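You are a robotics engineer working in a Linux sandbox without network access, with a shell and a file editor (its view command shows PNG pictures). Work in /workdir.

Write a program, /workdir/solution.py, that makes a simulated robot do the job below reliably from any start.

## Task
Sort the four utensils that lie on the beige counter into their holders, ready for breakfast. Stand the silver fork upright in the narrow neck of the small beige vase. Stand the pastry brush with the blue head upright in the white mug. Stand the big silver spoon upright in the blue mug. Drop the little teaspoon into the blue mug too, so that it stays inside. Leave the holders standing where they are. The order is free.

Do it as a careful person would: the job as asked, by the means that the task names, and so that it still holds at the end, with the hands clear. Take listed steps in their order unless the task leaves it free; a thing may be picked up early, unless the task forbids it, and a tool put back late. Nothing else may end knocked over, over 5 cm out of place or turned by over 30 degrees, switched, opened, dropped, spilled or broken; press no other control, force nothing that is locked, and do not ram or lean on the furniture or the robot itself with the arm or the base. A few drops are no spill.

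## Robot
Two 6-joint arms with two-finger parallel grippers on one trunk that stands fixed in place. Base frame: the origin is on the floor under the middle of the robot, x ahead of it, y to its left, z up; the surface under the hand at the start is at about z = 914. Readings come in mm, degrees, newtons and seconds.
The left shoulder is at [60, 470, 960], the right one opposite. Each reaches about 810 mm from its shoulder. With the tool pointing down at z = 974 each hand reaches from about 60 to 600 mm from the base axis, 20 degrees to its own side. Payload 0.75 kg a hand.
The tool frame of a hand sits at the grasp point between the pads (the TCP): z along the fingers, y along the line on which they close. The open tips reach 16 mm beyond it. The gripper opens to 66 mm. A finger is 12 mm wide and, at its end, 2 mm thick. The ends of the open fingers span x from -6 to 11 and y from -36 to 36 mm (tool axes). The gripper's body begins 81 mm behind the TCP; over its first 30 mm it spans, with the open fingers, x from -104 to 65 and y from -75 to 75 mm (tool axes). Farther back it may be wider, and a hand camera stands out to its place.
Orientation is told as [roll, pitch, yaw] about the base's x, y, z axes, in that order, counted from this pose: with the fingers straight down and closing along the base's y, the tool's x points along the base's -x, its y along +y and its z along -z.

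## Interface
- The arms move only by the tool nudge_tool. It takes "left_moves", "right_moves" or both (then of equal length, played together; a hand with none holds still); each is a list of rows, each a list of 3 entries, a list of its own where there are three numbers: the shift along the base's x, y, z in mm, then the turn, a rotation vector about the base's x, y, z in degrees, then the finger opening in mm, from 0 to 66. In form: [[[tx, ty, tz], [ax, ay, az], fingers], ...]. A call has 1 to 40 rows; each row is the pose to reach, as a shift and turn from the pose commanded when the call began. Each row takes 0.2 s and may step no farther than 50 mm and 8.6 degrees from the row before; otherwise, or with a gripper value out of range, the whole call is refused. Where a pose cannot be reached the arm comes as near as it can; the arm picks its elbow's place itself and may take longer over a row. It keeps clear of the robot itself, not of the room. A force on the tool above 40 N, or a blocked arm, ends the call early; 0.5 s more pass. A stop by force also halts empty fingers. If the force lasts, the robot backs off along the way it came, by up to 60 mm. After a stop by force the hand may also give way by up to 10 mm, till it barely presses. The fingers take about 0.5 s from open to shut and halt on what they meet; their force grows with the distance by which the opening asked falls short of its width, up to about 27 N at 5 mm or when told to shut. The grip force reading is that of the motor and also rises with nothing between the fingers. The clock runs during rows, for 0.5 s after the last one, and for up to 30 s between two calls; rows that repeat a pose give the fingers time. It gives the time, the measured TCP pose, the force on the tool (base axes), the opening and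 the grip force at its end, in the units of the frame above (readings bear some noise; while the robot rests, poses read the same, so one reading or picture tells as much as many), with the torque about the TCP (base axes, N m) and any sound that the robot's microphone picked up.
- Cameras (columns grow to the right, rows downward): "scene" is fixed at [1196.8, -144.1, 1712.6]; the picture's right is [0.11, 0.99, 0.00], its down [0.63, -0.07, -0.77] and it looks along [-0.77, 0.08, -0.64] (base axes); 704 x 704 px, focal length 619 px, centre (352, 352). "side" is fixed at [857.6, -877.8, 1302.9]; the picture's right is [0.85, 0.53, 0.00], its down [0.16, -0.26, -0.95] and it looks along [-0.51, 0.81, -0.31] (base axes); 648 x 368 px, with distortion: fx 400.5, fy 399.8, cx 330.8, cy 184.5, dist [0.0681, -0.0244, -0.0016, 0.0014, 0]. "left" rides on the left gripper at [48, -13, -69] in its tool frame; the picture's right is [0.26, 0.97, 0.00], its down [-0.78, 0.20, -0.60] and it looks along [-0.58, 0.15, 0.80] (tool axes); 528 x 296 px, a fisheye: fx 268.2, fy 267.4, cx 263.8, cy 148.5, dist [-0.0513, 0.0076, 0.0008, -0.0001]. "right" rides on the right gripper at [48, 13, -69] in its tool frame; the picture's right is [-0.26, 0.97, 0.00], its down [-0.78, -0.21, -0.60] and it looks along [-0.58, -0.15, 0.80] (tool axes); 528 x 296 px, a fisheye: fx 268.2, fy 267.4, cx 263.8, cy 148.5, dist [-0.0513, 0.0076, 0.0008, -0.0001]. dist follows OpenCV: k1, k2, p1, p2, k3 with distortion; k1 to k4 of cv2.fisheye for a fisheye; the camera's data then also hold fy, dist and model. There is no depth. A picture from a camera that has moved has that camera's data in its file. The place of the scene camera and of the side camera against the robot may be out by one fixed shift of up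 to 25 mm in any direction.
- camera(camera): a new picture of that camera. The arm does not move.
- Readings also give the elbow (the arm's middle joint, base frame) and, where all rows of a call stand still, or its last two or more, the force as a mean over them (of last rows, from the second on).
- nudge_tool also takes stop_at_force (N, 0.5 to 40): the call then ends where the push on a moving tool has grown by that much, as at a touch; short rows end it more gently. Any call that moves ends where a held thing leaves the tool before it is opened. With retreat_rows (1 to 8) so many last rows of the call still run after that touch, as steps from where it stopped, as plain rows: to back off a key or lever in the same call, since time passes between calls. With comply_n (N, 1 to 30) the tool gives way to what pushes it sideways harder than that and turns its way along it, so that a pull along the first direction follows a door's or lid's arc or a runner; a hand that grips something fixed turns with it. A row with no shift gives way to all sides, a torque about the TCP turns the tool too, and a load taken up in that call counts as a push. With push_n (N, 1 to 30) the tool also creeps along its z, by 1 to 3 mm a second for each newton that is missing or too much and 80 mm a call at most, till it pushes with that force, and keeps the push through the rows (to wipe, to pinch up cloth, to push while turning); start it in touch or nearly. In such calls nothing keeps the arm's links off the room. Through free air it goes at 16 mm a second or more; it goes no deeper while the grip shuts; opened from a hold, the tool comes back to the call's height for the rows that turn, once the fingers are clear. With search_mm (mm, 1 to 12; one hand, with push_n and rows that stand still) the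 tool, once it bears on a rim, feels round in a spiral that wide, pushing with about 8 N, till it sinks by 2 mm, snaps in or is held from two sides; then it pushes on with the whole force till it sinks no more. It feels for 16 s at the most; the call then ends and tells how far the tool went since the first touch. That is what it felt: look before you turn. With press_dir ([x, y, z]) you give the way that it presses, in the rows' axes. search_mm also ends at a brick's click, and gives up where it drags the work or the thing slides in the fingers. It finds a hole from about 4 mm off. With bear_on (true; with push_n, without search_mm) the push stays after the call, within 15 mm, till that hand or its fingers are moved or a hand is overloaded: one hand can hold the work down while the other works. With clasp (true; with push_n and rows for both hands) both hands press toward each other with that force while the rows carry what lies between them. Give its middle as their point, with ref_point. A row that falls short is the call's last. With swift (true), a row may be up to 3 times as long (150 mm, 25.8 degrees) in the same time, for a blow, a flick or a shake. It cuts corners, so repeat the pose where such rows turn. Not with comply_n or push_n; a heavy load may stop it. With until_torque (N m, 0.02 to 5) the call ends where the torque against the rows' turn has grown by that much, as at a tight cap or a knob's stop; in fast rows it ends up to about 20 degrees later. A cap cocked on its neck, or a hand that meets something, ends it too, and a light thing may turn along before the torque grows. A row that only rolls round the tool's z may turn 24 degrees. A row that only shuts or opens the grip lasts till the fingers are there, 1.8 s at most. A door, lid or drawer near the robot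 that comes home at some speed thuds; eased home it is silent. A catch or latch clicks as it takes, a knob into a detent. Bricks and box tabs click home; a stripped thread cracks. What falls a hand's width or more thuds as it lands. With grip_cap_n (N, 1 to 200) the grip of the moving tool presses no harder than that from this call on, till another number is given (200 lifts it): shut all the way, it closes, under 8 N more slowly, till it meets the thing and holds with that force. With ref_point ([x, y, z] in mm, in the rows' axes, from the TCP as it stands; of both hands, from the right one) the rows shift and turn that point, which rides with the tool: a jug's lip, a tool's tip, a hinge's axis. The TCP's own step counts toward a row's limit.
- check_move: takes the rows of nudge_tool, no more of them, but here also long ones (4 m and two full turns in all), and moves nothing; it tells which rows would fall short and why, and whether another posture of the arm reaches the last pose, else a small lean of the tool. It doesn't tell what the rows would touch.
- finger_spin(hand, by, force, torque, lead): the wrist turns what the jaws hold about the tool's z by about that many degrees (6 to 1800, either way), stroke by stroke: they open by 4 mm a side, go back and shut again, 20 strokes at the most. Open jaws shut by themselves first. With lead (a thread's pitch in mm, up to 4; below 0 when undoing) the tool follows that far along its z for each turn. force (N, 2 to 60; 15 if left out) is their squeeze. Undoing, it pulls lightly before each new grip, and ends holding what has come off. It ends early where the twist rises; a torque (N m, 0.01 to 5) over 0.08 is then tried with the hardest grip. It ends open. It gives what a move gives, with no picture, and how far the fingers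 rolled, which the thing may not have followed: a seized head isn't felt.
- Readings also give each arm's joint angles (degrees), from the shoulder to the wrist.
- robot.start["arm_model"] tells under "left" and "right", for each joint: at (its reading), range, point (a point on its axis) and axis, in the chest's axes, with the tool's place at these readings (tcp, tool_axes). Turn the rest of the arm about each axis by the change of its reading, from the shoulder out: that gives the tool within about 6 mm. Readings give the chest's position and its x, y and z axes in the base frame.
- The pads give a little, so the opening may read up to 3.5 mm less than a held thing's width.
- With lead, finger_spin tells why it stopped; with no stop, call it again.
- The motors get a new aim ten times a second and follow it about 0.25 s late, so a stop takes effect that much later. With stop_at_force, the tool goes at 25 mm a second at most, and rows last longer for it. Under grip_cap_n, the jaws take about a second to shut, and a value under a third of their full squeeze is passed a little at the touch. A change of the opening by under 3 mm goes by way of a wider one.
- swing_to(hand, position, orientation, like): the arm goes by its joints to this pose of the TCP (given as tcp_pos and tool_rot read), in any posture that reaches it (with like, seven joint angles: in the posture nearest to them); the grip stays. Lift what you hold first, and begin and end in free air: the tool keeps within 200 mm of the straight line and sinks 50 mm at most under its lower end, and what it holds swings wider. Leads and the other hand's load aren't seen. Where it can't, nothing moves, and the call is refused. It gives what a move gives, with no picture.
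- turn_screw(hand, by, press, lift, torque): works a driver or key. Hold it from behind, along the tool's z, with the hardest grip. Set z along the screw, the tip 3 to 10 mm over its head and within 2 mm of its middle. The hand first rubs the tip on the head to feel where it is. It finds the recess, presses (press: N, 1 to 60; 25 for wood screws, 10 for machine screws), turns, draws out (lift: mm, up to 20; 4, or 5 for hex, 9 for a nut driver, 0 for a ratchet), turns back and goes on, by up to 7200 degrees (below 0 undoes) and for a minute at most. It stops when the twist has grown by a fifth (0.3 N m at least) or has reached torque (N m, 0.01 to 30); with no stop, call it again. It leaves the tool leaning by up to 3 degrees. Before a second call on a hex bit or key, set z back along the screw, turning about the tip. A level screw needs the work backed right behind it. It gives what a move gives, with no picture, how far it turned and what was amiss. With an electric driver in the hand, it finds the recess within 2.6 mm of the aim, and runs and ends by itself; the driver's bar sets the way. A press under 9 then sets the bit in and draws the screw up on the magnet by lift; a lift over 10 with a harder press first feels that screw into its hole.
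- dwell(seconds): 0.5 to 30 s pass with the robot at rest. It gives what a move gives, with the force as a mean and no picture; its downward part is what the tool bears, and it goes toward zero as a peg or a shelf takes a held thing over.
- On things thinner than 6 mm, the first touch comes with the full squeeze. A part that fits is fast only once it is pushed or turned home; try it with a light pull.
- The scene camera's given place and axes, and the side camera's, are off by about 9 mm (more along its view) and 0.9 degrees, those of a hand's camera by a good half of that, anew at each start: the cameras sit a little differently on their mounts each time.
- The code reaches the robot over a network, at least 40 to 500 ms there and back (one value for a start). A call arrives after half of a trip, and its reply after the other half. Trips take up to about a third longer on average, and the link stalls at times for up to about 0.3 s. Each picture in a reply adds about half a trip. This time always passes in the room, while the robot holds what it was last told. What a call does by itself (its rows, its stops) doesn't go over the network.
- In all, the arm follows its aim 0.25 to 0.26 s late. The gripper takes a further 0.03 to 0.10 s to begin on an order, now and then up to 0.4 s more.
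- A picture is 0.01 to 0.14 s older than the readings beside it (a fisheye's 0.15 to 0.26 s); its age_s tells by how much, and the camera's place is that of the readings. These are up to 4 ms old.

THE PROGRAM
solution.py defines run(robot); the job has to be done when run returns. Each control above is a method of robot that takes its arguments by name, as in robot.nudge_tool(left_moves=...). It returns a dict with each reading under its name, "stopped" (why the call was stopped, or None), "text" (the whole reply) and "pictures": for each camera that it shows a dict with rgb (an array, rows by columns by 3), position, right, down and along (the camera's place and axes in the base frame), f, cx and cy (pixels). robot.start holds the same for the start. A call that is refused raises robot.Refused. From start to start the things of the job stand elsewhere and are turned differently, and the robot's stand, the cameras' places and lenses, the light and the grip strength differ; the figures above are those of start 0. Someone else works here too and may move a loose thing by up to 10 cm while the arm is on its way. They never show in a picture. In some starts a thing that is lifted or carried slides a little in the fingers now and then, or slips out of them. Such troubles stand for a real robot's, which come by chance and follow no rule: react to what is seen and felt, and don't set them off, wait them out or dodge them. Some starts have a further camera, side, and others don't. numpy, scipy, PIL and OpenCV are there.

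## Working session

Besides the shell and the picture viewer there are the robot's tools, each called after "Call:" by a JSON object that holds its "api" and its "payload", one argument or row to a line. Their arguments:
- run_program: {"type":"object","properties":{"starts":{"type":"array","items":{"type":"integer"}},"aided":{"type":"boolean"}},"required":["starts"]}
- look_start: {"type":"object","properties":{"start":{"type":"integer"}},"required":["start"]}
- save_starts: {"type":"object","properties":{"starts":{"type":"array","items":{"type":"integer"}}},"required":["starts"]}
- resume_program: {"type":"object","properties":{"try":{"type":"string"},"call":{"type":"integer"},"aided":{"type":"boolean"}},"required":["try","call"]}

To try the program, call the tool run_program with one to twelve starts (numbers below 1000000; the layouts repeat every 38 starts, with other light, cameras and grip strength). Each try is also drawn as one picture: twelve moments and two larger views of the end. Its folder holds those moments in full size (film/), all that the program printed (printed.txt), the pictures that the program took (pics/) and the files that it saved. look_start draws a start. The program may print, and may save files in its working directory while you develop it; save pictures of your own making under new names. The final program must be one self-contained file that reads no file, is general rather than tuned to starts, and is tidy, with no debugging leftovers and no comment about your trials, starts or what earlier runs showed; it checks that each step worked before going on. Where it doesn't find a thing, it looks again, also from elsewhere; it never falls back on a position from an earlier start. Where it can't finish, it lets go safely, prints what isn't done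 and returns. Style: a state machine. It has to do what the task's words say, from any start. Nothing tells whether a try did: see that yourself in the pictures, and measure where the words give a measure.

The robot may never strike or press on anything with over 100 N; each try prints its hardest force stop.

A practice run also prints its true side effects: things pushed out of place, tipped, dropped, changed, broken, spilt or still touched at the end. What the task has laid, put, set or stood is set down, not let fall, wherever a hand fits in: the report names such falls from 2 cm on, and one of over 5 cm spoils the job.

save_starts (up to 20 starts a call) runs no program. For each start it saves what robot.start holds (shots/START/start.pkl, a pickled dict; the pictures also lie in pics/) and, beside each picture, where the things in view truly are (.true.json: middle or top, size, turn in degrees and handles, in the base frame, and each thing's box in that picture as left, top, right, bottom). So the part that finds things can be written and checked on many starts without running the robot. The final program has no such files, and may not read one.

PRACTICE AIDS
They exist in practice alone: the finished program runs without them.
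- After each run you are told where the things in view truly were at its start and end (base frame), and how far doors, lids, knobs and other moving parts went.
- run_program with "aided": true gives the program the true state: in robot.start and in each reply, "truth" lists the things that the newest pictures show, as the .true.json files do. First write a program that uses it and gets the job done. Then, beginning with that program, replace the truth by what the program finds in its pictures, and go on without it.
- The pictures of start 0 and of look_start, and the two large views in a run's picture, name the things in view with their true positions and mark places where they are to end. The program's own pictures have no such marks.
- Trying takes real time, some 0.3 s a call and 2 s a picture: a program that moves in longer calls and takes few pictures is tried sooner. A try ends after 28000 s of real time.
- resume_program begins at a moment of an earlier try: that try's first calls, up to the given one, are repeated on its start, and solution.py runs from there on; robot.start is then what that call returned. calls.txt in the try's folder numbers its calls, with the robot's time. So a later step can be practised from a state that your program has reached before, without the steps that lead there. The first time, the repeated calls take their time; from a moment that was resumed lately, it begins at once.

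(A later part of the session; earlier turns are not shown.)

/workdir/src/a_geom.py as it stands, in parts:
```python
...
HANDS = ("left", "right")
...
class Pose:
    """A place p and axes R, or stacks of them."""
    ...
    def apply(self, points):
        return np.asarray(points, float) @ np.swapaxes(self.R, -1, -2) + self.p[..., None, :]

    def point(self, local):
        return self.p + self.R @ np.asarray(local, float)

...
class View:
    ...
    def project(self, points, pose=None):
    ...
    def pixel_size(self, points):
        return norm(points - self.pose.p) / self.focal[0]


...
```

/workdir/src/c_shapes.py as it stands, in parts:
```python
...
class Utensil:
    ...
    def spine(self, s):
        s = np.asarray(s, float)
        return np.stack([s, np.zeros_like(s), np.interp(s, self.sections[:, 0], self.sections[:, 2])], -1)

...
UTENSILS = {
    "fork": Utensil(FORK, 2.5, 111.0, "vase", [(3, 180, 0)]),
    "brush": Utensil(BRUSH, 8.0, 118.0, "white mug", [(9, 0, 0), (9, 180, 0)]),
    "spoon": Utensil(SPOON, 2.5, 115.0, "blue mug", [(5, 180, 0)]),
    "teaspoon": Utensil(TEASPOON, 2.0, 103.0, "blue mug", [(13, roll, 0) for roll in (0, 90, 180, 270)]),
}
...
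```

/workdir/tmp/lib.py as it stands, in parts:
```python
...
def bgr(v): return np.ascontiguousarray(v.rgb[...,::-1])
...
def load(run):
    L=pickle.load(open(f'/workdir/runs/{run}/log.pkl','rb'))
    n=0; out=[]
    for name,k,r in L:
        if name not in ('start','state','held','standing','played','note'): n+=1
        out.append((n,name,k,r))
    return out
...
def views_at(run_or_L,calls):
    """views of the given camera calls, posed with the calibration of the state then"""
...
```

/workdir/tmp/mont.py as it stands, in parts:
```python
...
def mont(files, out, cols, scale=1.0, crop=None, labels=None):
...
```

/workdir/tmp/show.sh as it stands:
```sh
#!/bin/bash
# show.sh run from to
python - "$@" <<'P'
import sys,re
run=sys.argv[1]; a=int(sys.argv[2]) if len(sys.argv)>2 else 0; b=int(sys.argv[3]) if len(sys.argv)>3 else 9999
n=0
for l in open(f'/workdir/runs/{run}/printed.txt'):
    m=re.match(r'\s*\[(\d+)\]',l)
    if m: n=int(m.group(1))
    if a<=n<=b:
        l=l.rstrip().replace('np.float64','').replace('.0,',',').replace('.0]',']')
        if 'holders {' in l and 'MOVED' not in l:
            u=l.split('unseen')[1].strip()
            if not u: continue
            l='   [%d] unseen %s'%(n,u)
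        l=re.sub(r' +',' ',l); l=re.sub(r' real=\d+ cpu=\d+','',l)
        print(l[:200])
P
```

```bash
cd /workdir && f() { tmp/show.sh $1 $2 $3 | grep -v "reach\|glide\|calib" | cut -c1-190; echo; }; f 006_start2 193 256; f 006_start6 115 126; f 006_start9 149 165; f 006_start7 78 111; f 006_start11 52 93
```

```text
[193] t=515 AIM spoon left [260. 2. 180. 0.]
 [195] held q=0.50 seen=1.1 foot moved [ 3.1 -0.4 -1.5] tcp-in-utensil [111.5 -2.3 15.8] w=3.5 | vs truth dc [1.8 0.9 1.7] z [1078. 1266.9]/[1076, 1266] tilt 81 yaw -98.0 (82,-96)
[196] t=521 LOWER spoon left [260. 2. 180. 0.]
 [199] held q=0.41 seen=1.4 foot moved [-1.7 -0.7 -6.2] tcp-in-utensil [110.3 -2.4 14.5] w=3.5 | vs truth dc [1.9 2.9 3.3] z [1017.2 1204.7]/[1013, 1204] tilt 80 yaw -103.0 (78,-101)
 [204] held q=0.41 seen=0.8 foot moved [2.8 0.7 5.6] tcp-in-utensil [110.1 0.1 17.3] w=3.5 | vs truth dc [ 1.2 -0.1 3. ] z [ 946.3 1135.4]/[942, 1133] tilt 82 yaw -102.0 (83,-92)
[205] t=544 AIM spoon left [260. 2. 180. 0.]
 [207] held q=0.49 seen=1.4 foot moved [-2. -2.5 -2.4] tcp-in-utensil [110.8 -2. 16.8] w=3.5 | vs truth dc [2.5 0.5 0.9] z [1028.3 1217. ]/[1027, 1218] tilt 82 yaw -100.0 (81,-98)
[208] t=550 LOWER spoon left [260. 2. 180. 0.]
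 [211] held q=0.52 seen=1.3 foot moved [ 0.1 0.2 -0.5] tcp-in-utensil [110.5 -2.5 16.6] w=3.5 | vs truth dc [3.3 1. 1.3] z [1014.7 1203.3]/[1012, 1203] tilt 81 yaw -101.0 (81,-98)
 [215] held q=0.45 seen=0.9 foot moved [-0.8 -2.6 1.7] tcp-in-utensil [112. 0.2 17.7] w=3.5 | vs truth dc [1.9 0.1 2.1] z [ 946.7 1135.2]/[944, 1135] tilt 81 yaw -102.0 (81,-108)
[216] t=570 AIM spoon left [260. 2. 180. 0.]
 [218] held q=0.49 seen=1.3 foot moved [ 1.1 0.4 -4.3] tcp-in-utensil [109. -2.8 17.5] w=3.3 | vs truth dc [3.5 0. 3.2] z [1032. 1219.8]/[1028, 1218] tilt 81 yaw -104.0 (79,-102)
[219] t=575 LOWER spoon left [260. 2. 180. 0.]
 [222] held q=0.51 seen=1.3 foot moved [-0.8 1.1 0.3] tcp-in-utensil [109.9 -3.4 16.8] w=3.3 | vs truth dc [4.8 0.9 2. ] z [1015.4 1203.9]/[1013, 1203] tilt 82 yaw -100.0 (80,-100)
 [227] held q=0.32 seen=0.7 foot moved [ 5.2 -1.8 9.9] tcp-in-utensil [109.6 -1.2 21.2] w=3.3 | vs truth dc [ 2.9 -3.7 3.7] z [ 949.9 1139.2]/[946, 1136] tilt 82 yaw -102.0 (84,-109)
[228] t=597 AIM spoon left [260. 2. 180. 0.]
 [230] held q=0.54 seen=1.4 foot moved [-6.7 0.6 -8.1] tcp-in-utensil [112.1 -1.8 16.8] w=3.3 | vs truth dc [3.1 1.1 1. ] z [1028.4 1217. ]/[1027, 1218] tilt 82 yaw -102.0 (81,-108)
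[231] t=604 LOWER spoon left [260. 2. 180. 0.]
 [234] held q=0.50 seen=1.3 foot moved [ 0.7 0.5 -0.2] tcp-in-utensil [111.4 -2.3 16.6] w=3.3 | vs truth dc [3. 1.4 1. ] z [1016.3 1205.1]/[1015, 1205] tilt 82 yaw -90.0 (81,-95)
 [239] held q=0.39 seen=0.7 foot moved [0.3 0.5 4. ] tcp-in-utensil [112.8 0.4 17.8] w=3.3 | vs truth dc [1.5 0.8 1.7] z [ 947.1 1136. ]/[945, 1135] tilt 81 yaw -94.0 (82,-102)
[240] t=626 AIM spoon left [260. 2. 180. 0.]
 [242] held q=0.49 seen=1.3 foot moved [ 3.5 0. -5.3] tcp-in-utensil [107.3 -0. 17.2] w=3.3 | vs truth dc [1.6 0. 5.3] z [1033.8 1222.2]/[1028, 1218] tilt 82 yaw -97.0 (80,-102)
[243] t=633 LOWER spoon left [260. 2. 180. 0.]
 [246] held q=0.52 seen=1.4 foot moved [-5.8 0.9 3.3] tcp-in-utensil [114. -0.8 17.1] w=3.3 | vs truth dc [ 2.1 1.2 -1. ] z [1011.3 1200.1]/[1012, 1203] tilt 82 yaw -95.0 (81,-99)
 [253] held q=0.42 seen=0.8 foot moved [2. 2.9 0.7] tcp-in-utensil [112.5 -0.7 17.1] w=3.3 | vs truth dc [1.3 0.7 0.9] z [ 950.3 1139. ]/[949, 1139] tilt 81 yaw -96.0 (81,-95)
[256] t=664 RELEASE spoon left [260. 2. 180. 0.]

[115] t=283 AIM spoon left [290. 5. 180. 0.]
 [117] found vase q=0.19 seen=1.0 at [675.5 91.4]
 [117] unseen {'vase', 'white mug'}
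 [117] held q=0.54 seen=1.2 foot moved [ 0.5 -2.2 -7.6] tcp-in-utensil [115.4 1. 19. ] w=5.0 | vs truth dc [-2.5 2. 0. ] z [1076.4 1262.8]/[1075, 1264] tilt 78 yaw -60.0 (76,-61)
[118] t=287 LOWER spoon left [290. 5. 180. 0.]
 [122] found vase q=0.20 seen=1.0 at [675.3 91.1]
 [122] unseen {'vase'}
 [122] held q=0.46 seen=0.9 foot moved [-10.4 2.5 -0.4] tcp-in-utensil [105.6 1.6 14.7] w=5.0 | vs truth dc [-1.8 3.7 10.5] z [1026. 1214.4]/[1015, 1205] tilt 79 yaw -67.0 (80,-72)
[123] t=294 AIM spoon left [290. 5. 180. 0.]
 [125] found white mug q=0.25 seen=0.8 at [458.8 84.7]
 [125] found vase q=0.19 seen=1.0 at [675.3 91.2]
 [125] unseen {'vase', 'white mug'}
 [125] held q=0.52 seen=0.9 foot moved [ 7.1 -1.8 0.7] tcp-in-utensil [112.7 -2. 14.9] w=5.0 | vs truth dc [0.1 6. 3.7] z [1036.2 1224.6]/[1032, 1222] tilt 80 yaw -69.0 (80,-65)
[125] t=294 ROUTE spoon left [290. 5. 180. 0.]
[125] t=294 SET_DOWN spoon left [290. 5. 180. 0.]

[149] t=361 AIM spoon left [90. 12. 0. 0.]
 [151] held q=0.38 seen=1.4 foot moved [ 0.6 0.7 -2.4] tcp-in-utensil [108.1 -0.2 24.8] w=1.2 | vs truth dc [ 1.6 -14. 2.3] z [1075.2 1263.5]/[1070, 1264] tilt 84 yaw 47.0 (88,116)
[152] t=364 LOWER spoon left [90. 12. 0. 0.]
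 [155] held q=0.28 seen=1.6 foot moved [3.7 0.3 1.5] tcp-in-utensil [111.8 -0.4 25.2] w=1.2 | vs truth dc [ 2.5 -14.2 -1.2] z [1011.5 1198.4]/[1009, 1203] tilt 83 yaw 54.0 (84,89)
 [161] held q=0.28 seen=1.3 foot moved [-3.7 1.2 -4.2] tcp-in-utensil [107.6 0.2 27.3] w=1.3 | vs truth dc [ 2.9 -16.3 2. ] z [ 949.7 1138.4]/[945, 1139] tilt 83 yaw 52.0 (89,149)
[162] t=378 AIM spoon left [90. 12. 0. 0.]
 [164] held q=0.30 seen=1.7 foot moved [-7.5 6.9 -4.3] tcp-in-utensil [101.4 -2.4 24.3] w=1.3 | vs truth dc [ 7. -12.3 7.4] z [1038.2 1226.8]/[1028, 1222] tilt 83 yaw 52.0 (87,179)
[164] t=378 ROUTE spoon left [90. 12. 0. 0.]
[164] t=378 SET_DOWN spoon left [90. 12. 0. 0.]

[78] t=228 AIM brush right [290. 9. 0. 0.]
 [80] held q=0.67 seen=0.7 foot moved [1.7 0.1 0.9] tcp-in-utensil [117.7 0.4 22.1] w=21.1 | vs truth dc [-2.6 -3.5 0.9] z [1072.3 1275.7]/[1070, 1276] tilt 98 yaw -68.0 (81,-68)
[81] t=232 LOWER brush right [290. 9. 0. 0.]
 [84] held q=0.66 seen=0.9 foot moved [ 0.9 -0.3 -2.3] tcp-in-utensil [118.8 1.6 21.5] w=21.1 | vs truth dc [-2.3 -4. -0.5] z [1013.5 1217.6]/[1013, 1219] tilt 98 yaw -73.0 (82,-73)
 [90] held q=0.67 seen=0.8 foot moved [-2.6 0.7 -0.1] tcp-in-utensil [116.2 2.3 21.2] w=21.1 | vs truth dc [-2.3 -4.5 1.7] z [ 950.9 1154.5]/[948, 1154] tilt 99 yaw -71.0 (81,-70)
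[91] t=246 AIM brush right [290. 9. 0. 0.]
 [93] held q=0.64 seen=0.9 foot moved [-0.7 -0.5 1.4] tcp-in-utensil [115.5 1.2 21.2] w=21.1 | vs truth dc [-2.8 -4.9 3.1] z [1034.5 1237.7]/[1030, 1236] tilt 99 yaw -71.0 (81,-72)
[94] t=249 LOWER brush right [290. 9. 0. 0.]
 [98] held q=0.65 seen=1.0 foot moved [1.8 0.3 0. ] tcp-in-utensil [117.3 1.1 21.6] w=21.1 | vs truth dc [-2.3 -3.8 0.5] z [1014.9 1218.1]/[1013, 1218] tilt 99 yaw -71.0 (81,-71)
 [102] held q=0.65 seen=0.8 foot moved [ 1.4 0.5 -3. ] tcp-in-utensil [118.9 1.3 20.7] w=21.1 | vs truth dc [-2.3 -4.9 -0.9] z [ 945.1 1149. ]/[945, 1151] tilt 98 yaw -70.0 (82,-68)
[104] t=262 RELEASE brush right [290. 9. 0. 0.]
 [107] grip r 46 -> 45.8 F [-2.9, -1.3, -0.2] z 1035.3
[108] t=269 VERIFY brush right [290. 9. 0. 0.]
 [111] standing brush [290. 9. 0.] q=0.64 seen=1.8 lean 33 az -72 | vs truth dc [-1.1 -6.8 -0.9] z [ 920. 1092.4]/[919, 1096] tilt 124 yaw -70.0 (57,-72)
[111] t=269 CHOOSE brush right [290. 9. 0. 0.]
 plan fork Pick(cost=(0.6532231817960257), hand='left', option=array([111., 30., 0., 0.]))
[111] t=269 APPROACH fork left [111. 30. 0. 0.]

[52] t=161 AIM fork left [310. 12. 0. 0.]
 [54] unseen {'white mug'}
 [54] held q=0.53 seen=1.6 foot moved [1.2 0. 4.1] tcp-in-utensil [110.3 2. 11.6] w=4.8 | vs truth dc [-1.8 0.9 -0.7] z [1055.4 1247.3]/[1053, 1250] tilt 97 yaw -49.0 (84,-45)
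[56] t=166 LOWER fork left [310. 12. 0. 0.]
 [59] unseen {'white mug'}
 [59] held q=0.66 seen=1.6 foot moved [ 0.6 0.3 -0.6] tcp-in-utensil [110.8 2.3 12.7] w=4.4 | vs truth dc [-2.3 1.7 -1.3] z [1011.8 1203.6]/[1011, 1207] tilt 97 yaw -51.0 (84,-50)
 [63] unseen {'white mug'}
 [63] held q=0.51 seen=0.9 foot moved [ 6. -0.5 2.1] tcp-in-utensil [116.8 2.5 14.5] w=4.3 | vs truth dc [-3.8 3.4 -6.8] z [ 941. 1133.4]/[946, 1142] tilt 98 yaw -54.0 (85,-49)
[64] t=178 AIM fork left [310. 12. 0. 0.]
 [66] unseen {'white mug'}
 [66] held q=0.67 seen=1.5 foot moved [-7.1 0.3 -2.7] tcp-in-utensil [109.7 2. 12.4] w=4.4 | vs truth dc [-2.6 1.8 0.1] z [1031.4 1222.8]/[1029, 1225] tilt 98 yaw -54.0 (83,-54)
[68] t=183 LOWER fork left [310. 12. 0. 0.]
 [72] unseen {'white mug'}
 [72] held q=0.64 seen=1.6 foot moved [2.7 0.5 0.2] tcp-in-utensil [112.5 2.6 12.5] w=4.4 | vs truth dc [-2. 2.2 -3. ] z [1010.2 1201.8]/[1011, 1207] tilt 97 yaw -50.0 (83,-53)
[73] t=189 AIM fork left [310. 12. 0. 0.]
 [75] unseen {'white mug'}
 [75] held q=0.65 seen=1.6 foot moved [-4.3 -0.7 -1. ] tcp-in-utensil [108.1 2.4 11.8] w=4.4 | vs truth dc [-2.1 1.7 1.1] z [1036.4 1227.9]/[1033, 1229] tilt 97 yaw -54.0 (83,-54)
[75] t=189 ROUTE fork left [310. 12. 0. 0.]
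[75] t=189 CARRY fork left [320. 12. 0. 0.]
[77] t=200 WATCH fork left [320. 12. 0. 0.]
[78] t=207 AIM fork left [320. 12. 0. 0.]
 [80] unseen {'white mug'}
 [80] held q=0.60 seen=1.6 foot moved [1. 0.6 1.3] tcp-in-utensil [109.1 2.3 11.8] w=4.0 | vs truth dc [-2.2 0.5 -0. ] z [1077.5 1270.4]/[1076, 1272] tilt 95 yaw -42.0 (85,-40)
[82] t=213 LOWER fork left [320. 12. 0. 0.]
 [85] unseen {'white mug'}
 [85] held q=0.66 seen=1.5 foot moved [-1.5 0.2 -0.7] tcp-in-utensil [107.7 2.5 11.6] w=3.9 | vs truth dc [-1.8 1.6 1.2] z [1012.6 1203.9]/[1009, 1205] tilt 98 yaw -40.0 (83,-37)
 [91] unseen {'white mug'}
 [91] held q=0.47 seen=1.0 foot moved [-0. 0.5 0.3] tcp-in-utensil [107.7 2.4 11.6] w=3.6 | vs truth dc [-1.6 2.2 1.8] z [ 945. 1136.7]/[941, 1138] tilt 97 yaw -38.0 (84,-37)
[93] t=229 RELEASE fork left [320. 12. 0. 0.]
```

```bash
cd /workdir && grep -h "standing fork" runs/006_start{1,3,5,9,11}/printed.txt | cut -c1-170 | sed 's/  */ /g'; cat > tmp/t21.py <<'E'
import sys; sys.path.insert(0,'/workdir/tmp')
from lib import *
# t21.py kind name run:call ... : overlay of a logged fit
kind,who=sys.argv[1:3]; ims=[];labs=[]
for a in sys.argv[3:]:
    run,c=a.split(':'); c=int(c); L=load(run)
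    k=[k for n,name,k,r in L if name==kind and n==c and k['name']==who][0]
    cams=[n for n,name,_,r in L if name=='camera' and n<=c][-k['n']:]
    cal,views,st=views_at(L,cams)
    P=Pose(*k['found']); P=Pose(*k['tool'])@P if kind=='held' else P
    for v in views:
        u=v.project(P.point(UTENSILS[who].spine(120.))); H=int(np.clip(120/v.pixel_size(P.p),40,140))
        if not(0<u[0]<v.rgb.shape[1] and 0<u[1]<v.rgb.shape[0]): continue
        S=130/H; M=np.array([[S,0,130-S*u[0]],[0,S,130-S*u[1]]])
        im=cv2.warpAffine(bgr(v),M,(260,260),flags=cv2.INTER_CUBIC); im2=im.copy()
        for p in v.project(P.apply(UTENSILS[who].edge[0])): cv2.circle(im2,tuple((M@np.r_[p,1]).astype(int).tolist()),1,(0,255,0),-1)
        ims.append(np.hstack([im,im2])); labs.append(f'{run[4:]} {v.n} {v.name} q{k["quality"]:.2f}')
mont(ims,'/workdir/tmp/m.png',3,1,labels=labs)
E
python tmp/t21.py standing fork 006_start9:78 006_start9:258 006_start1:190 006_start11:100 006_start3:192
```

```text
 [72] standing fork [300. 7. 0.] q=0.35 seen=2.3 lean 24 az -56 | vs truth dc [-1.5 4.8 -0.2] z [ 918.3 1097.6]/[913.0, 1104.0] tilt 110 yaw -65.0 (71,-60)
 [190] standing fork [300. 7. 0.] q=0.12 seen=0.6 lean 6 az -68 | vs truth dc [-2.8 3. 7.9] z [ 918.3 1113.6]/[913.0, 1104.0] tilt 110 yaw -65.0 (87,-135)
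 [204] standing fork [300. 7. 0.] q=0.27 seen=1.6 lean 25 az -64 | vs truth dc [-2.1 3.6 -1. ] z [ 918.3 1095.8]/[913.0, 1104.0] tilt 110 yaw -65.0 (70,-66)
 [217] standing fork [300. 7. 0.] q=0.20 seen=1.1 lean 7 az -62 | vs truth dc [-2. 3.1 7.8] z [ 918.4 1113.2]/[913.0, 1104.0] tilt 110 yaw -65.0 (88,-107)
 [62] standing fork [240. 12. 0.] q=0.35 seen=2.2 lean 19 az -120 | vs truth dc [3.4 8.3 3. ] z [ 917.8 1105.5]/[913.0, 1104.0] tilt 109 yaw -119.0 (74,-105)
 [192] standing fork [240. 12. 0.] q=0.26 seen=0.5 lean 10 az -129 | vs truth dc [1.9 9.3 6.9] z [ 918.1 1112.1]/[913.0, 1104.0] tilt 109 yaw -119.0 (82,-96)
 [203] standing fork [240. 12. 0.] q=0.33 seen=1.5 lean 25 az -125 | vs truth dc [ 3. 8.9 -0.7] z [ 918.5 1096.1]/[913.0, 1104.0] tilt 109 yaw -119.0 (71,-125)
 [56] standing fork [250. 7. 0.] q=0.31 seen=2.3 lean 5 az -118 | vs truth dc [-0.3 7.7 8.1] z [ 918.4 1113.8]/[913.0, 1104.0] tilt 110 yaw -114.0 (89,137)
 [171] standing fork [250. 7. 0.] q=0.33 seen=0.6 lean 23 az -119 | vs truth dc [-1.3 7.2 0.6] z [ 917.8 1100.5]/[913.0, 1104.0] tilt 110 yaw -114.0 (71,-129)
 [78] standing fork [310. 7. 0.] q=0.18 seen=1.4 lean 17 az 158 | vs truth dc [-20.7 10.3 4. ] z [ 918.1 1106.4]/[912.0, 1104.0] tilt 109 yaw -52.0 (67,165)
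 [93] standing fork [310. 7. 0.] q=0.36 seen=1.3 lean 25 az -50 | vs truth dc [ 3.1 -6.9 -0.9] z [ 918.3 1096.1]/[912.0, 1104.0] tilt 109 yaw -52.0 (70,-53)
 [258] standing fork [310. 7. 0.] q=0.10 seen=0.4 lean 9 az -55 | vs truth dc [ 2.5 -8.7 7.2] z [ 918.4 1112. ]/[912.0, 1104.0] tilt 109 yaw -52.0 (86,-45)
 [273] standing fork [310. 7. 0.] q=0.32 seen=1.4 lean 25 az -49 | vs truth dc [ 3.1 -7.6 -0.4] z [ 918.3 1097.1]/[912.0, 1104.0] tilt 109 yaw -52.0 (71,-52)
 [100] standing fork [320. 12. 0.] q=0.17 seen=2.0 lean 9 az -43 | vs truth dc [-6.7 3.2 7.2] z [ 918.2 1112.5]/[913.0, 1104.0] tilt 109 yaw -44.0 (84,-8)
 [113] standing fork [320. 12. 0.] q=0.21 seen=0.8 lean 13 az -34 | vs truth dc [-4.7 5.5 6.1] z [ 918. 1110.7]/[913.0, 1104.0] tilt 109 yaw -44.0 (73,-48)
 [126] standing fork [320. 12. 0.] q=0.34 seen=0.7 lean 25 az -35 | vs truth dc [-5.1 5.6 -0.4] z [ 918.5 1096.8]/[913.0, 1104.0] tilt 109 yaw -44.0 (71,-35)
 [308] standing fork [320. 12. 0.] q=0.58 seen=0.4 lean 25 az -38 | vs truth dc [-5.4 3.8 -0.9] z [ 918.5 1095.8]/[913.0, 1104.0] tilt 109 yaw -44.0 (70,-37)
```

View /workdir/tmp/m.png

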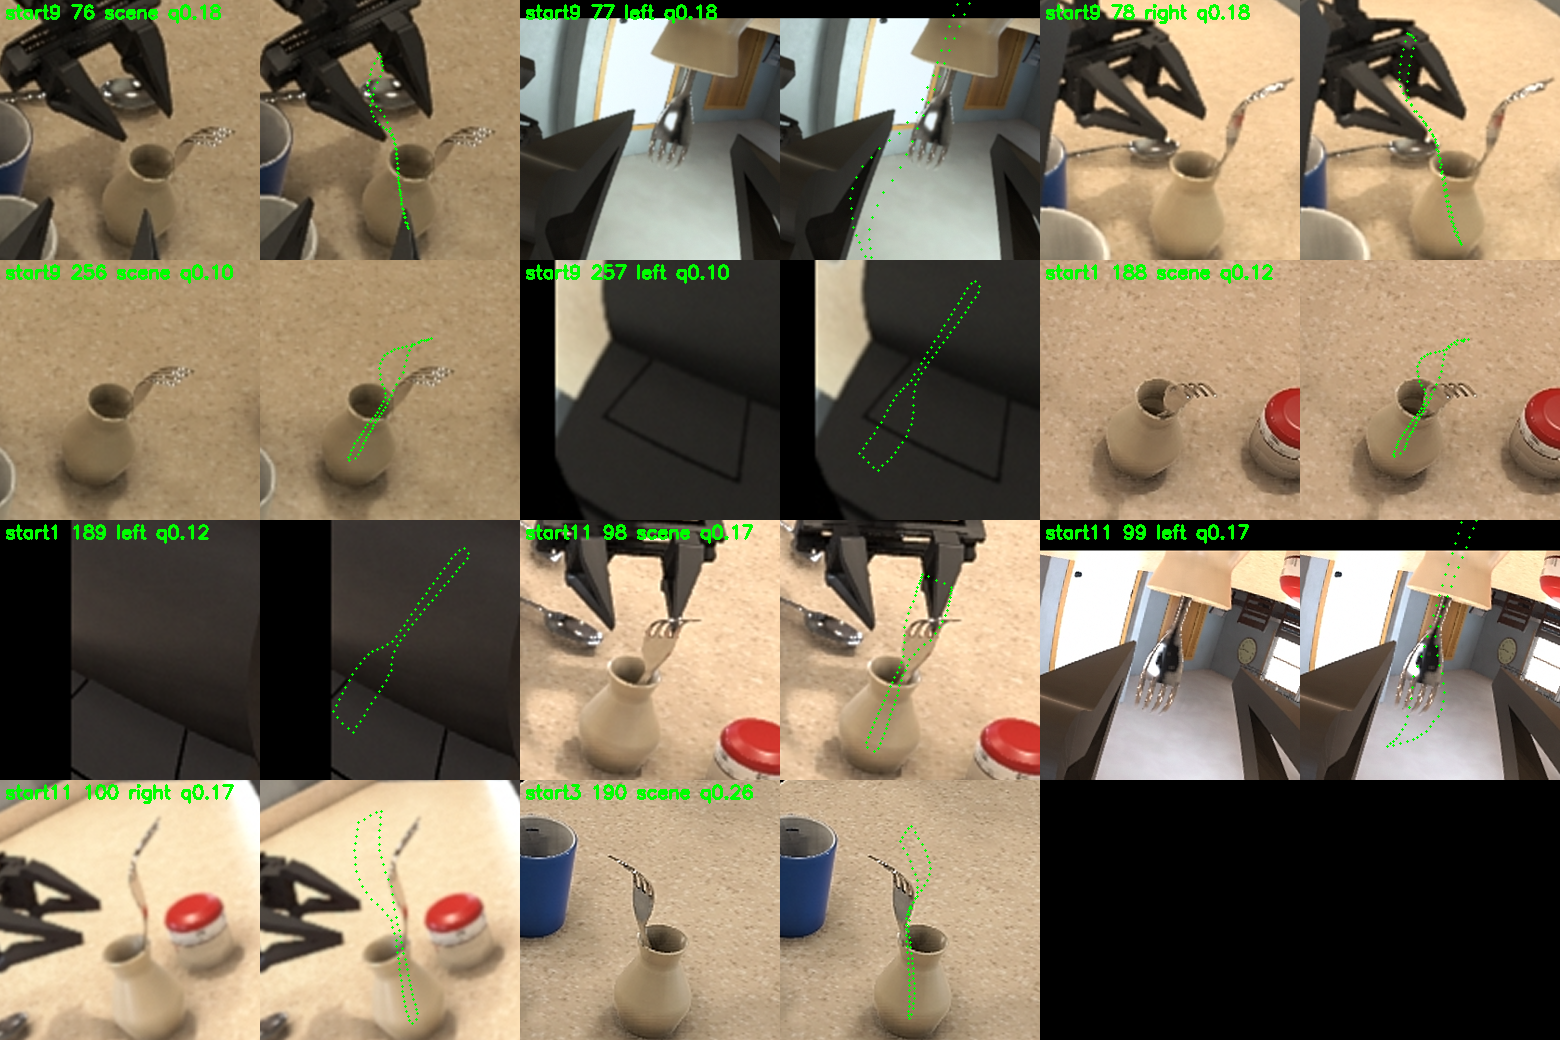

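```bash
cd /workdir && python - <<'E'
import sys; sys.path.insert(0,'/workdir/tmp')
from lib import *
import glob
for run in sorted(glob.glob('runs/00[56]_*')):
    try: L=load(run[5:])
    except: continue
    for h in HANDS:
        cmd=66; seq=[]; st=None
        for n,name,k,r in L:
            if name=='state': st=k
            if name=='nudge_tool':
                if h+'_moves' in k: cmd=k[h+'_moves'][-1][2]
                if cmd==0:
                    if not seq: tag=(st['state'],st['name'],n)
                    seq.append(r[h+'_grip_width'])
                elif seq:
                    if tag[0]=='hand_over' or (max(seq)-min(seq)>0.7): print(run[5:],h,tag,seq[:4],seq[4::3])
                    seq=[]
E
```

```text
005_start1 left ('hand_over', 'fork', 47) [4.5, 4.5, 4.5, 4.5] [4.5, 4.5, 4.5, 4.5]
006_start0 right ('grasp', 'fork', 33) [6.1, 6.2, 5.6, 5.5] [5.5, 5.5, 5.5, 5.5]
006_start0 right ('grasp', 'brush', 73) [20.8, 20.8, 0.2, 0.2] [0.2]
006_start0 right ('grasp', 'brush', 103) [21.4, 21.4, 21.4, 0.0] [0.0]
006_start1 left ('hand_over', 'fork', 45) [6.1, 6.2, 6.2, 6.2] [6.2, 6.2, 6.2, 6.2]
006_start10 right ('hand_over', 'spoon', 116) [4.9, 4.9, 4.9, 4.9] [4.9, 4.9, 4.9, 4.9]
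006_start11 left ('hand_over', 'fork', 46) [4.9, 4.9, 4.9, 4.9] [4.8, 4.4, 4.4, 4.4, 4.4, 4.3, 3.9, 4.0, 3.6]
006_start2 left ('hand_over', 'fork', 56) [15.2, 15.1, 13.8, 13.8] [13.2, 12.4, 11.7, 0.0, 0.0]
006_start4 left ('hand_over', 'fork', 47) [7.2, 7.2, 7.0, 7.0] [6.9, 6.9, 6.8, 6.3, 6.2, 5.7, 5.6]
006_start5 left ('grasp', 'spoon', 102) [4.6, 4.6, 4.6, 4.7] [4.7, 4.7, 4.7, 1.7]
006_start8 right ('grasp', 'fork', 32) [9.7, 9.7, 9.7, 9.6] [9.6, 9.6, 9.6, 9.6, 9.5, 5.9]
006_start8 right ('hand_over', 'spoon', 159) [2.4, 2.4, 2.4, 2.4] [2.4, 2.4, 2.4, 2.4, 2.4, 2.4, 2.4]
006_start9 left ('hand_over', 'fork', 45) [7.4, 7.3, 2.8, 2.8] [2.8, 2.8, 2.8, 2.8, 2.8, 2.8]
```

```bash
cd /workdir && ls . src dev tmp runs | head -150 && wc -l src/*.py && cat build.sh && cat dev/debug.py
```

```text
.:
build.sh
dev
pics
runs
shots
solution.py
src
start0
tmp

dev:
base.py
base2.py
debug.py
kin.py
layouts.py
variants.py

runs:
002_start0
003_start0
003_start12
004_start0
004_start12
005_start0
005_start1
005_start12
005_start3
006_start0
006_start1
006_start10
006_start11
006_start2
006_start3
006_start4
006_start5
006_start6
006_start7
006_start8
006_start9

src:
a_geom.py
b_calib.py
c_shapes.py
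d_sight.py
e_plan.py
f_body.py
g_job.py

tmp:
cal_0.pkl
cal_003_start0.pkl
cal_003_start12.pkl
cal_004_start0.pkl
cal_004_start12.pkl
cal_1.pkl
cal_10.pkl
cal_11.pkl
cal_12.pkl
cal_13.pkl
cal_14.pkl
cal_15.pkl
cal_16.pkl
cal_17.pkl
cal_18.pkl
cal_19.pkl
cal_2.pkl
cal_3.pkl
cal_4.pkl
cal_5.pkl
cal_6.pkl
cal_7.pkl
cal_8.pkl
cal_9.pkl
collect.py
det_0.png
det_003_start0.png
det_003_start12.png
det_1.png
det_10.png
det_11.png
det_12.png
det_13.png
det_14.png
det_15.png
det_16.png
det_17.png
det_18.png
det_19.png
det_2.png
det_3.png
det_4.png
det_5.png
det_6.png
det_7.png
det_8.png
det_9.png
edg_0.png
edg_003_start0.png
edg_003_start12.png
edg_1.png
edg_10.png
edg_11.png
edg_12.png
edg_13.png
edg_14.png
edg_15.png
edg_16.png
edg_17.png
edg_18.png
edg_19.png
edg_2.png
edg_3.png
edg_4.png
edg_5.png
edg_6.png
edg_7.png
edg_8.png
edg_9.png
fake.py
fit2.py
fitm.py
free_003_start0.pkl
free_003_start12.pkl
fric.pkl
fric.py
fric2.py
lib.py
m.png
m1.png
m2.png
mont.py
moves.py
o1.txt
o2.txt
ov.py
pics.py
reg_003_start0.pkl
reg_003_start12.pkl
show.sh
t1.py
t10.py
t11.py
t12.py
t2.py
t20.py
t21.py
t3.py
  246 src/a_geom.py
  130 src/b_calib.py
  136 src/c_shapes.py
  323 src/d_sight.py
  284 src/e_plan.py
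  171 src/f_body.py
  432 src/g_job.py
 1722 total
#!/bin/bash
cd /workdir
cat src/[a-z]_*.py > solution.py
[ "$1" = final ] || cat dev/debug.py $1 >> solution.py
python -c "import ast;ast.parse(open('solution.py').read())" && wc -l solution.py


# ===== practice only =====
import sys, pickle, time, traceback, os
np.set_printoptions(suppress=True, linewidth=200, precision=1)
LOG = []
def _things(T):
    o = {}; mugs = sorted([t for t in T if t['name'] == 'mug'], key=lambda t: t['centre'][1])
    for t in T:
        if 'size' in t: o[{'small vase': 'vase', 'pastry brush': 'brush'}.get(t['name'], t['name'])] = t
    return o
class Proxy:
    def __init__(s, r):
        s.r = r; s.start = r.start; s.Refused = r.Refused; LOG.append(('start', {}, r.start)); s.n = 0; s.truth = r.start.get('truth')
    def __getattr__(s, name):
        def call(**k):
            r = getattr(s.r, name)(**k); s.n += 1
            q = {a: b for a, b in r.items() if a != 'pictures'}
            q['pictures'] = {c: {**p, 'rgb': cv2.imencode('.png', np.ascontiguousarray(p['rgb']))[1]} for c, p in r.get('pictures', {}).items()}
            LOG.append((name, k, q))
            if r.get('truth'): s.truth = r['truth']
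            if r.get('stopped'): print('   [%d] STOPPED' % s.n, r['stopped'])
            return r
        return call
def _wrap(cls, name, after=None, before=None):
    f = getattr(cls, name) if not isinstance(cls, dict) else cls[name]
    def g(*a, **k):
        if before: before(*a, **k)
        r = f(*a, **k)
        if after: after(r, *a, **k)
        return r
    g.__name__ = name
    if isinstance(cls, dict): cls[name] = g
    else: setattr(cls, name, g)
T0 = time.time(); JOB = [None]
def _n(): return JOB[0].body.robot.n
def _pp(P): return (P.p.copy(), P.R.copy())
def _enter(state):
    def before(job):
        JOB[0] = job
        print('[%d] t=%.0f real=%.0f cpu=%.0f %s %s %s %s' % (_n(), job.body.reading['time'], time.time() - T0, time.process_time(), state.upper(), job.name, job.hand, job.option if state in ('approach', 'grasp') else job.stances.get(job.name)))
        LOG.append(('state', dict(state=state, name=job.name, hand=job.hand, option=job.option, held=job.held and _pp(job.held), errors=job.body.calibration.errors.copy(),
                                  holders=dict(job.table.holders), handles=dict(job.table.handles), edge=job.table.edge, lying={n: _pp(p) for n, p in job.table.lying.items()},
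                                  standing={n: _pp(p) for n, p in job.table.standing.items()}), {}))
    return before
for _s in ('survey choose search approach grasp route hand_over set_down carry watch aim lower release verify recover report review give_up').split():
    if hasattr(Job, _s): _wrap(Job, _s, before=_enter(_s))
def _truth(name, pose):
    T = JOB[0].body.robot.truth
    t = _things(T).get(name) if T else None
    if not t: return ''
    c = pose.apply(UTENSILS[name].edge[0]); c = pose.point((UTENSILS[name].edge[0].min(0) + UTENSILS[name].edge[0].max(0)) / 2)
    d = unit(np.array(t['centre']) - t['handles'][0])
    return ' | vs truth dc %s z %s/%s tilt %s yaw %s (%.0f,%.0f)' % (c - t['centre'], np.array([f(pose.apply(UTENSILS[name].edge[0])[:, 2]) for f in (min, max)]), t['foot_top_z'], t['tilt'], t['yaw'], np.degrees(np.arcsin(pose.R[2, 0])), bearing(pose.R[:, 0]))
def _held(r, name, views, tool, held, place, solids):
    sh = UTENSILS[name]
    print('   [%d] held q=%.2f seen=%.1f foot moved %s tcp-in-utensil %s w=%.1f%s' % (_n(), r.quality, r.seen, r.pose.p - held.p, r.pose.inverse().p, JOB[0].body.width(JOB[0].hand), _truth(name, tool @ r.pose)))
    LOG.append(('held', dict(name=name, tool=_pp(tool), held=_pp(held), found=_pp(r.pose), quality=r.quality, n=len(views), hand=JOB[0].hand), {}))
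_wrap(globals(), 'fit_held', _held)
def _stand(r, name, views, place, solids, stance):
    line = unit(r.pose.R @ (UTENSILS[name].spine(UTENSILS[name].neck) - UTENSILS[name].spine(0.0)))
    print('   [%d] standing %s %s q=%.2f seen=%.1f lean %.0f az %.0f%s' % (_n(), name, stance[:3], r.quality, r.seen, np.degrees(np.arccos(line[2])), bearing(line), _truth(name, r.pose)))
    LOG.append(('standing', dict(name=name, found=_pp(r.pose), quality=r.quality, n=len(views), place=place, stance=stance), {}))
_wrap(globals(), 'fit_standing', _stand)
_wrap(globals(), 'find_lying', lambda r, *a: [print('   [%d] found %s q=%.2f seen=%.1f at %s up %.0f%s' % (_n(), n, s.quality, s.seen, place_of(n, s.pose), s.pose.R[2, 2], _truth(n, s.pose))) for n, s in r.items()])
_wrap(globals(), 'find_holder', lambda r, n, *a: print('   [%d] found %s q=%.2f seen=%.1f at %s' % (_n(), n, r.quality, r.seen, r.pose.p[:2])))
_wrap(globals(), 'plan_pick', lambda r, n, l, t, d=True, whim=0: d and print('   plan', n, r))
_wrap(Job, 'track_holders', lambda r, job, v: print('   [%d] holders' % _n(), {n[:5]: p[:2].round().tolist() for n, p in job.table.holders.items()}, 'unseen', set(job.table.holders) - r[0] or '', 'MOVED %s %s' % (r[1], job.table.handles) if r[1] else ''))
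_wrap(Body, 'learn', lambda r, b, v: print('   calib ties', len(b.calibration.ties), b.calibration.errors if len(v) > 4 else ''))
def _reach(r, b, hand, pose, *a):
    t = b.tool(hand); print('   [%d] reach %s %s err %s %.1f F %s w %.1f' % (_n(), hand[0], pose.p, t.p - pose.p, norm(turn_vector(t.R @ pose.R.T)), b.reading[hand + '_contact_force'], b.width(hand)))
_wrap(Body, 'reach', _reach)
_wrap(Body, 'nudge', lambda r, b, h, p: sys._getframe(2).f_code.co_name != 'reach' and _reach(r, b, h, p))
def _glide(r, b, ways):
    for h, w in ways.items(): print('   [%d] glide %s vias %d to %s err %s' % (_n(), h[0], len(w) - 1, np.round(w[-1]), b.tool(h).p - forward(h, np.array(w[-1])).p))
_wrap(Body, 'glide', _glide)
_wrap(Body, 'play', lambda r, b, aims: LOG.append(('played', {h: (inverse(h, b.arms[h].command), b.arms[h].q.copy()) for h in aims}, {})))
_wrap(Body, 'grip', lambda r, b, h, *o: print('   [%d] grip %s %.0f -> %.1f F %s z %.1f' % (_n(), h[0], o[-1], b.width(h), b.reading[h + '_contact_force'], b.tool(h).p[2])))
_wrap(Job, 'see_lying', lambda r, job, v: print('   [%d] lying q=%.2f%s' % (_n(), r, _truth(job.name, job.table.lying[job.name]))))
_run = run
def run(robot):
    try:
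        globals().get('variant', lambda r: 0)(robot)
        _run(Proxy(robot))
    except Exception:
        traceback.print_exc(); print(traceback.format_exc())
    finally:
        print('END real=%.0f cpu=%.0f' % (time.time() - T0, time.process_time()))
        pickle.dump(LOG, open('log.pkl', 'wb'))
```

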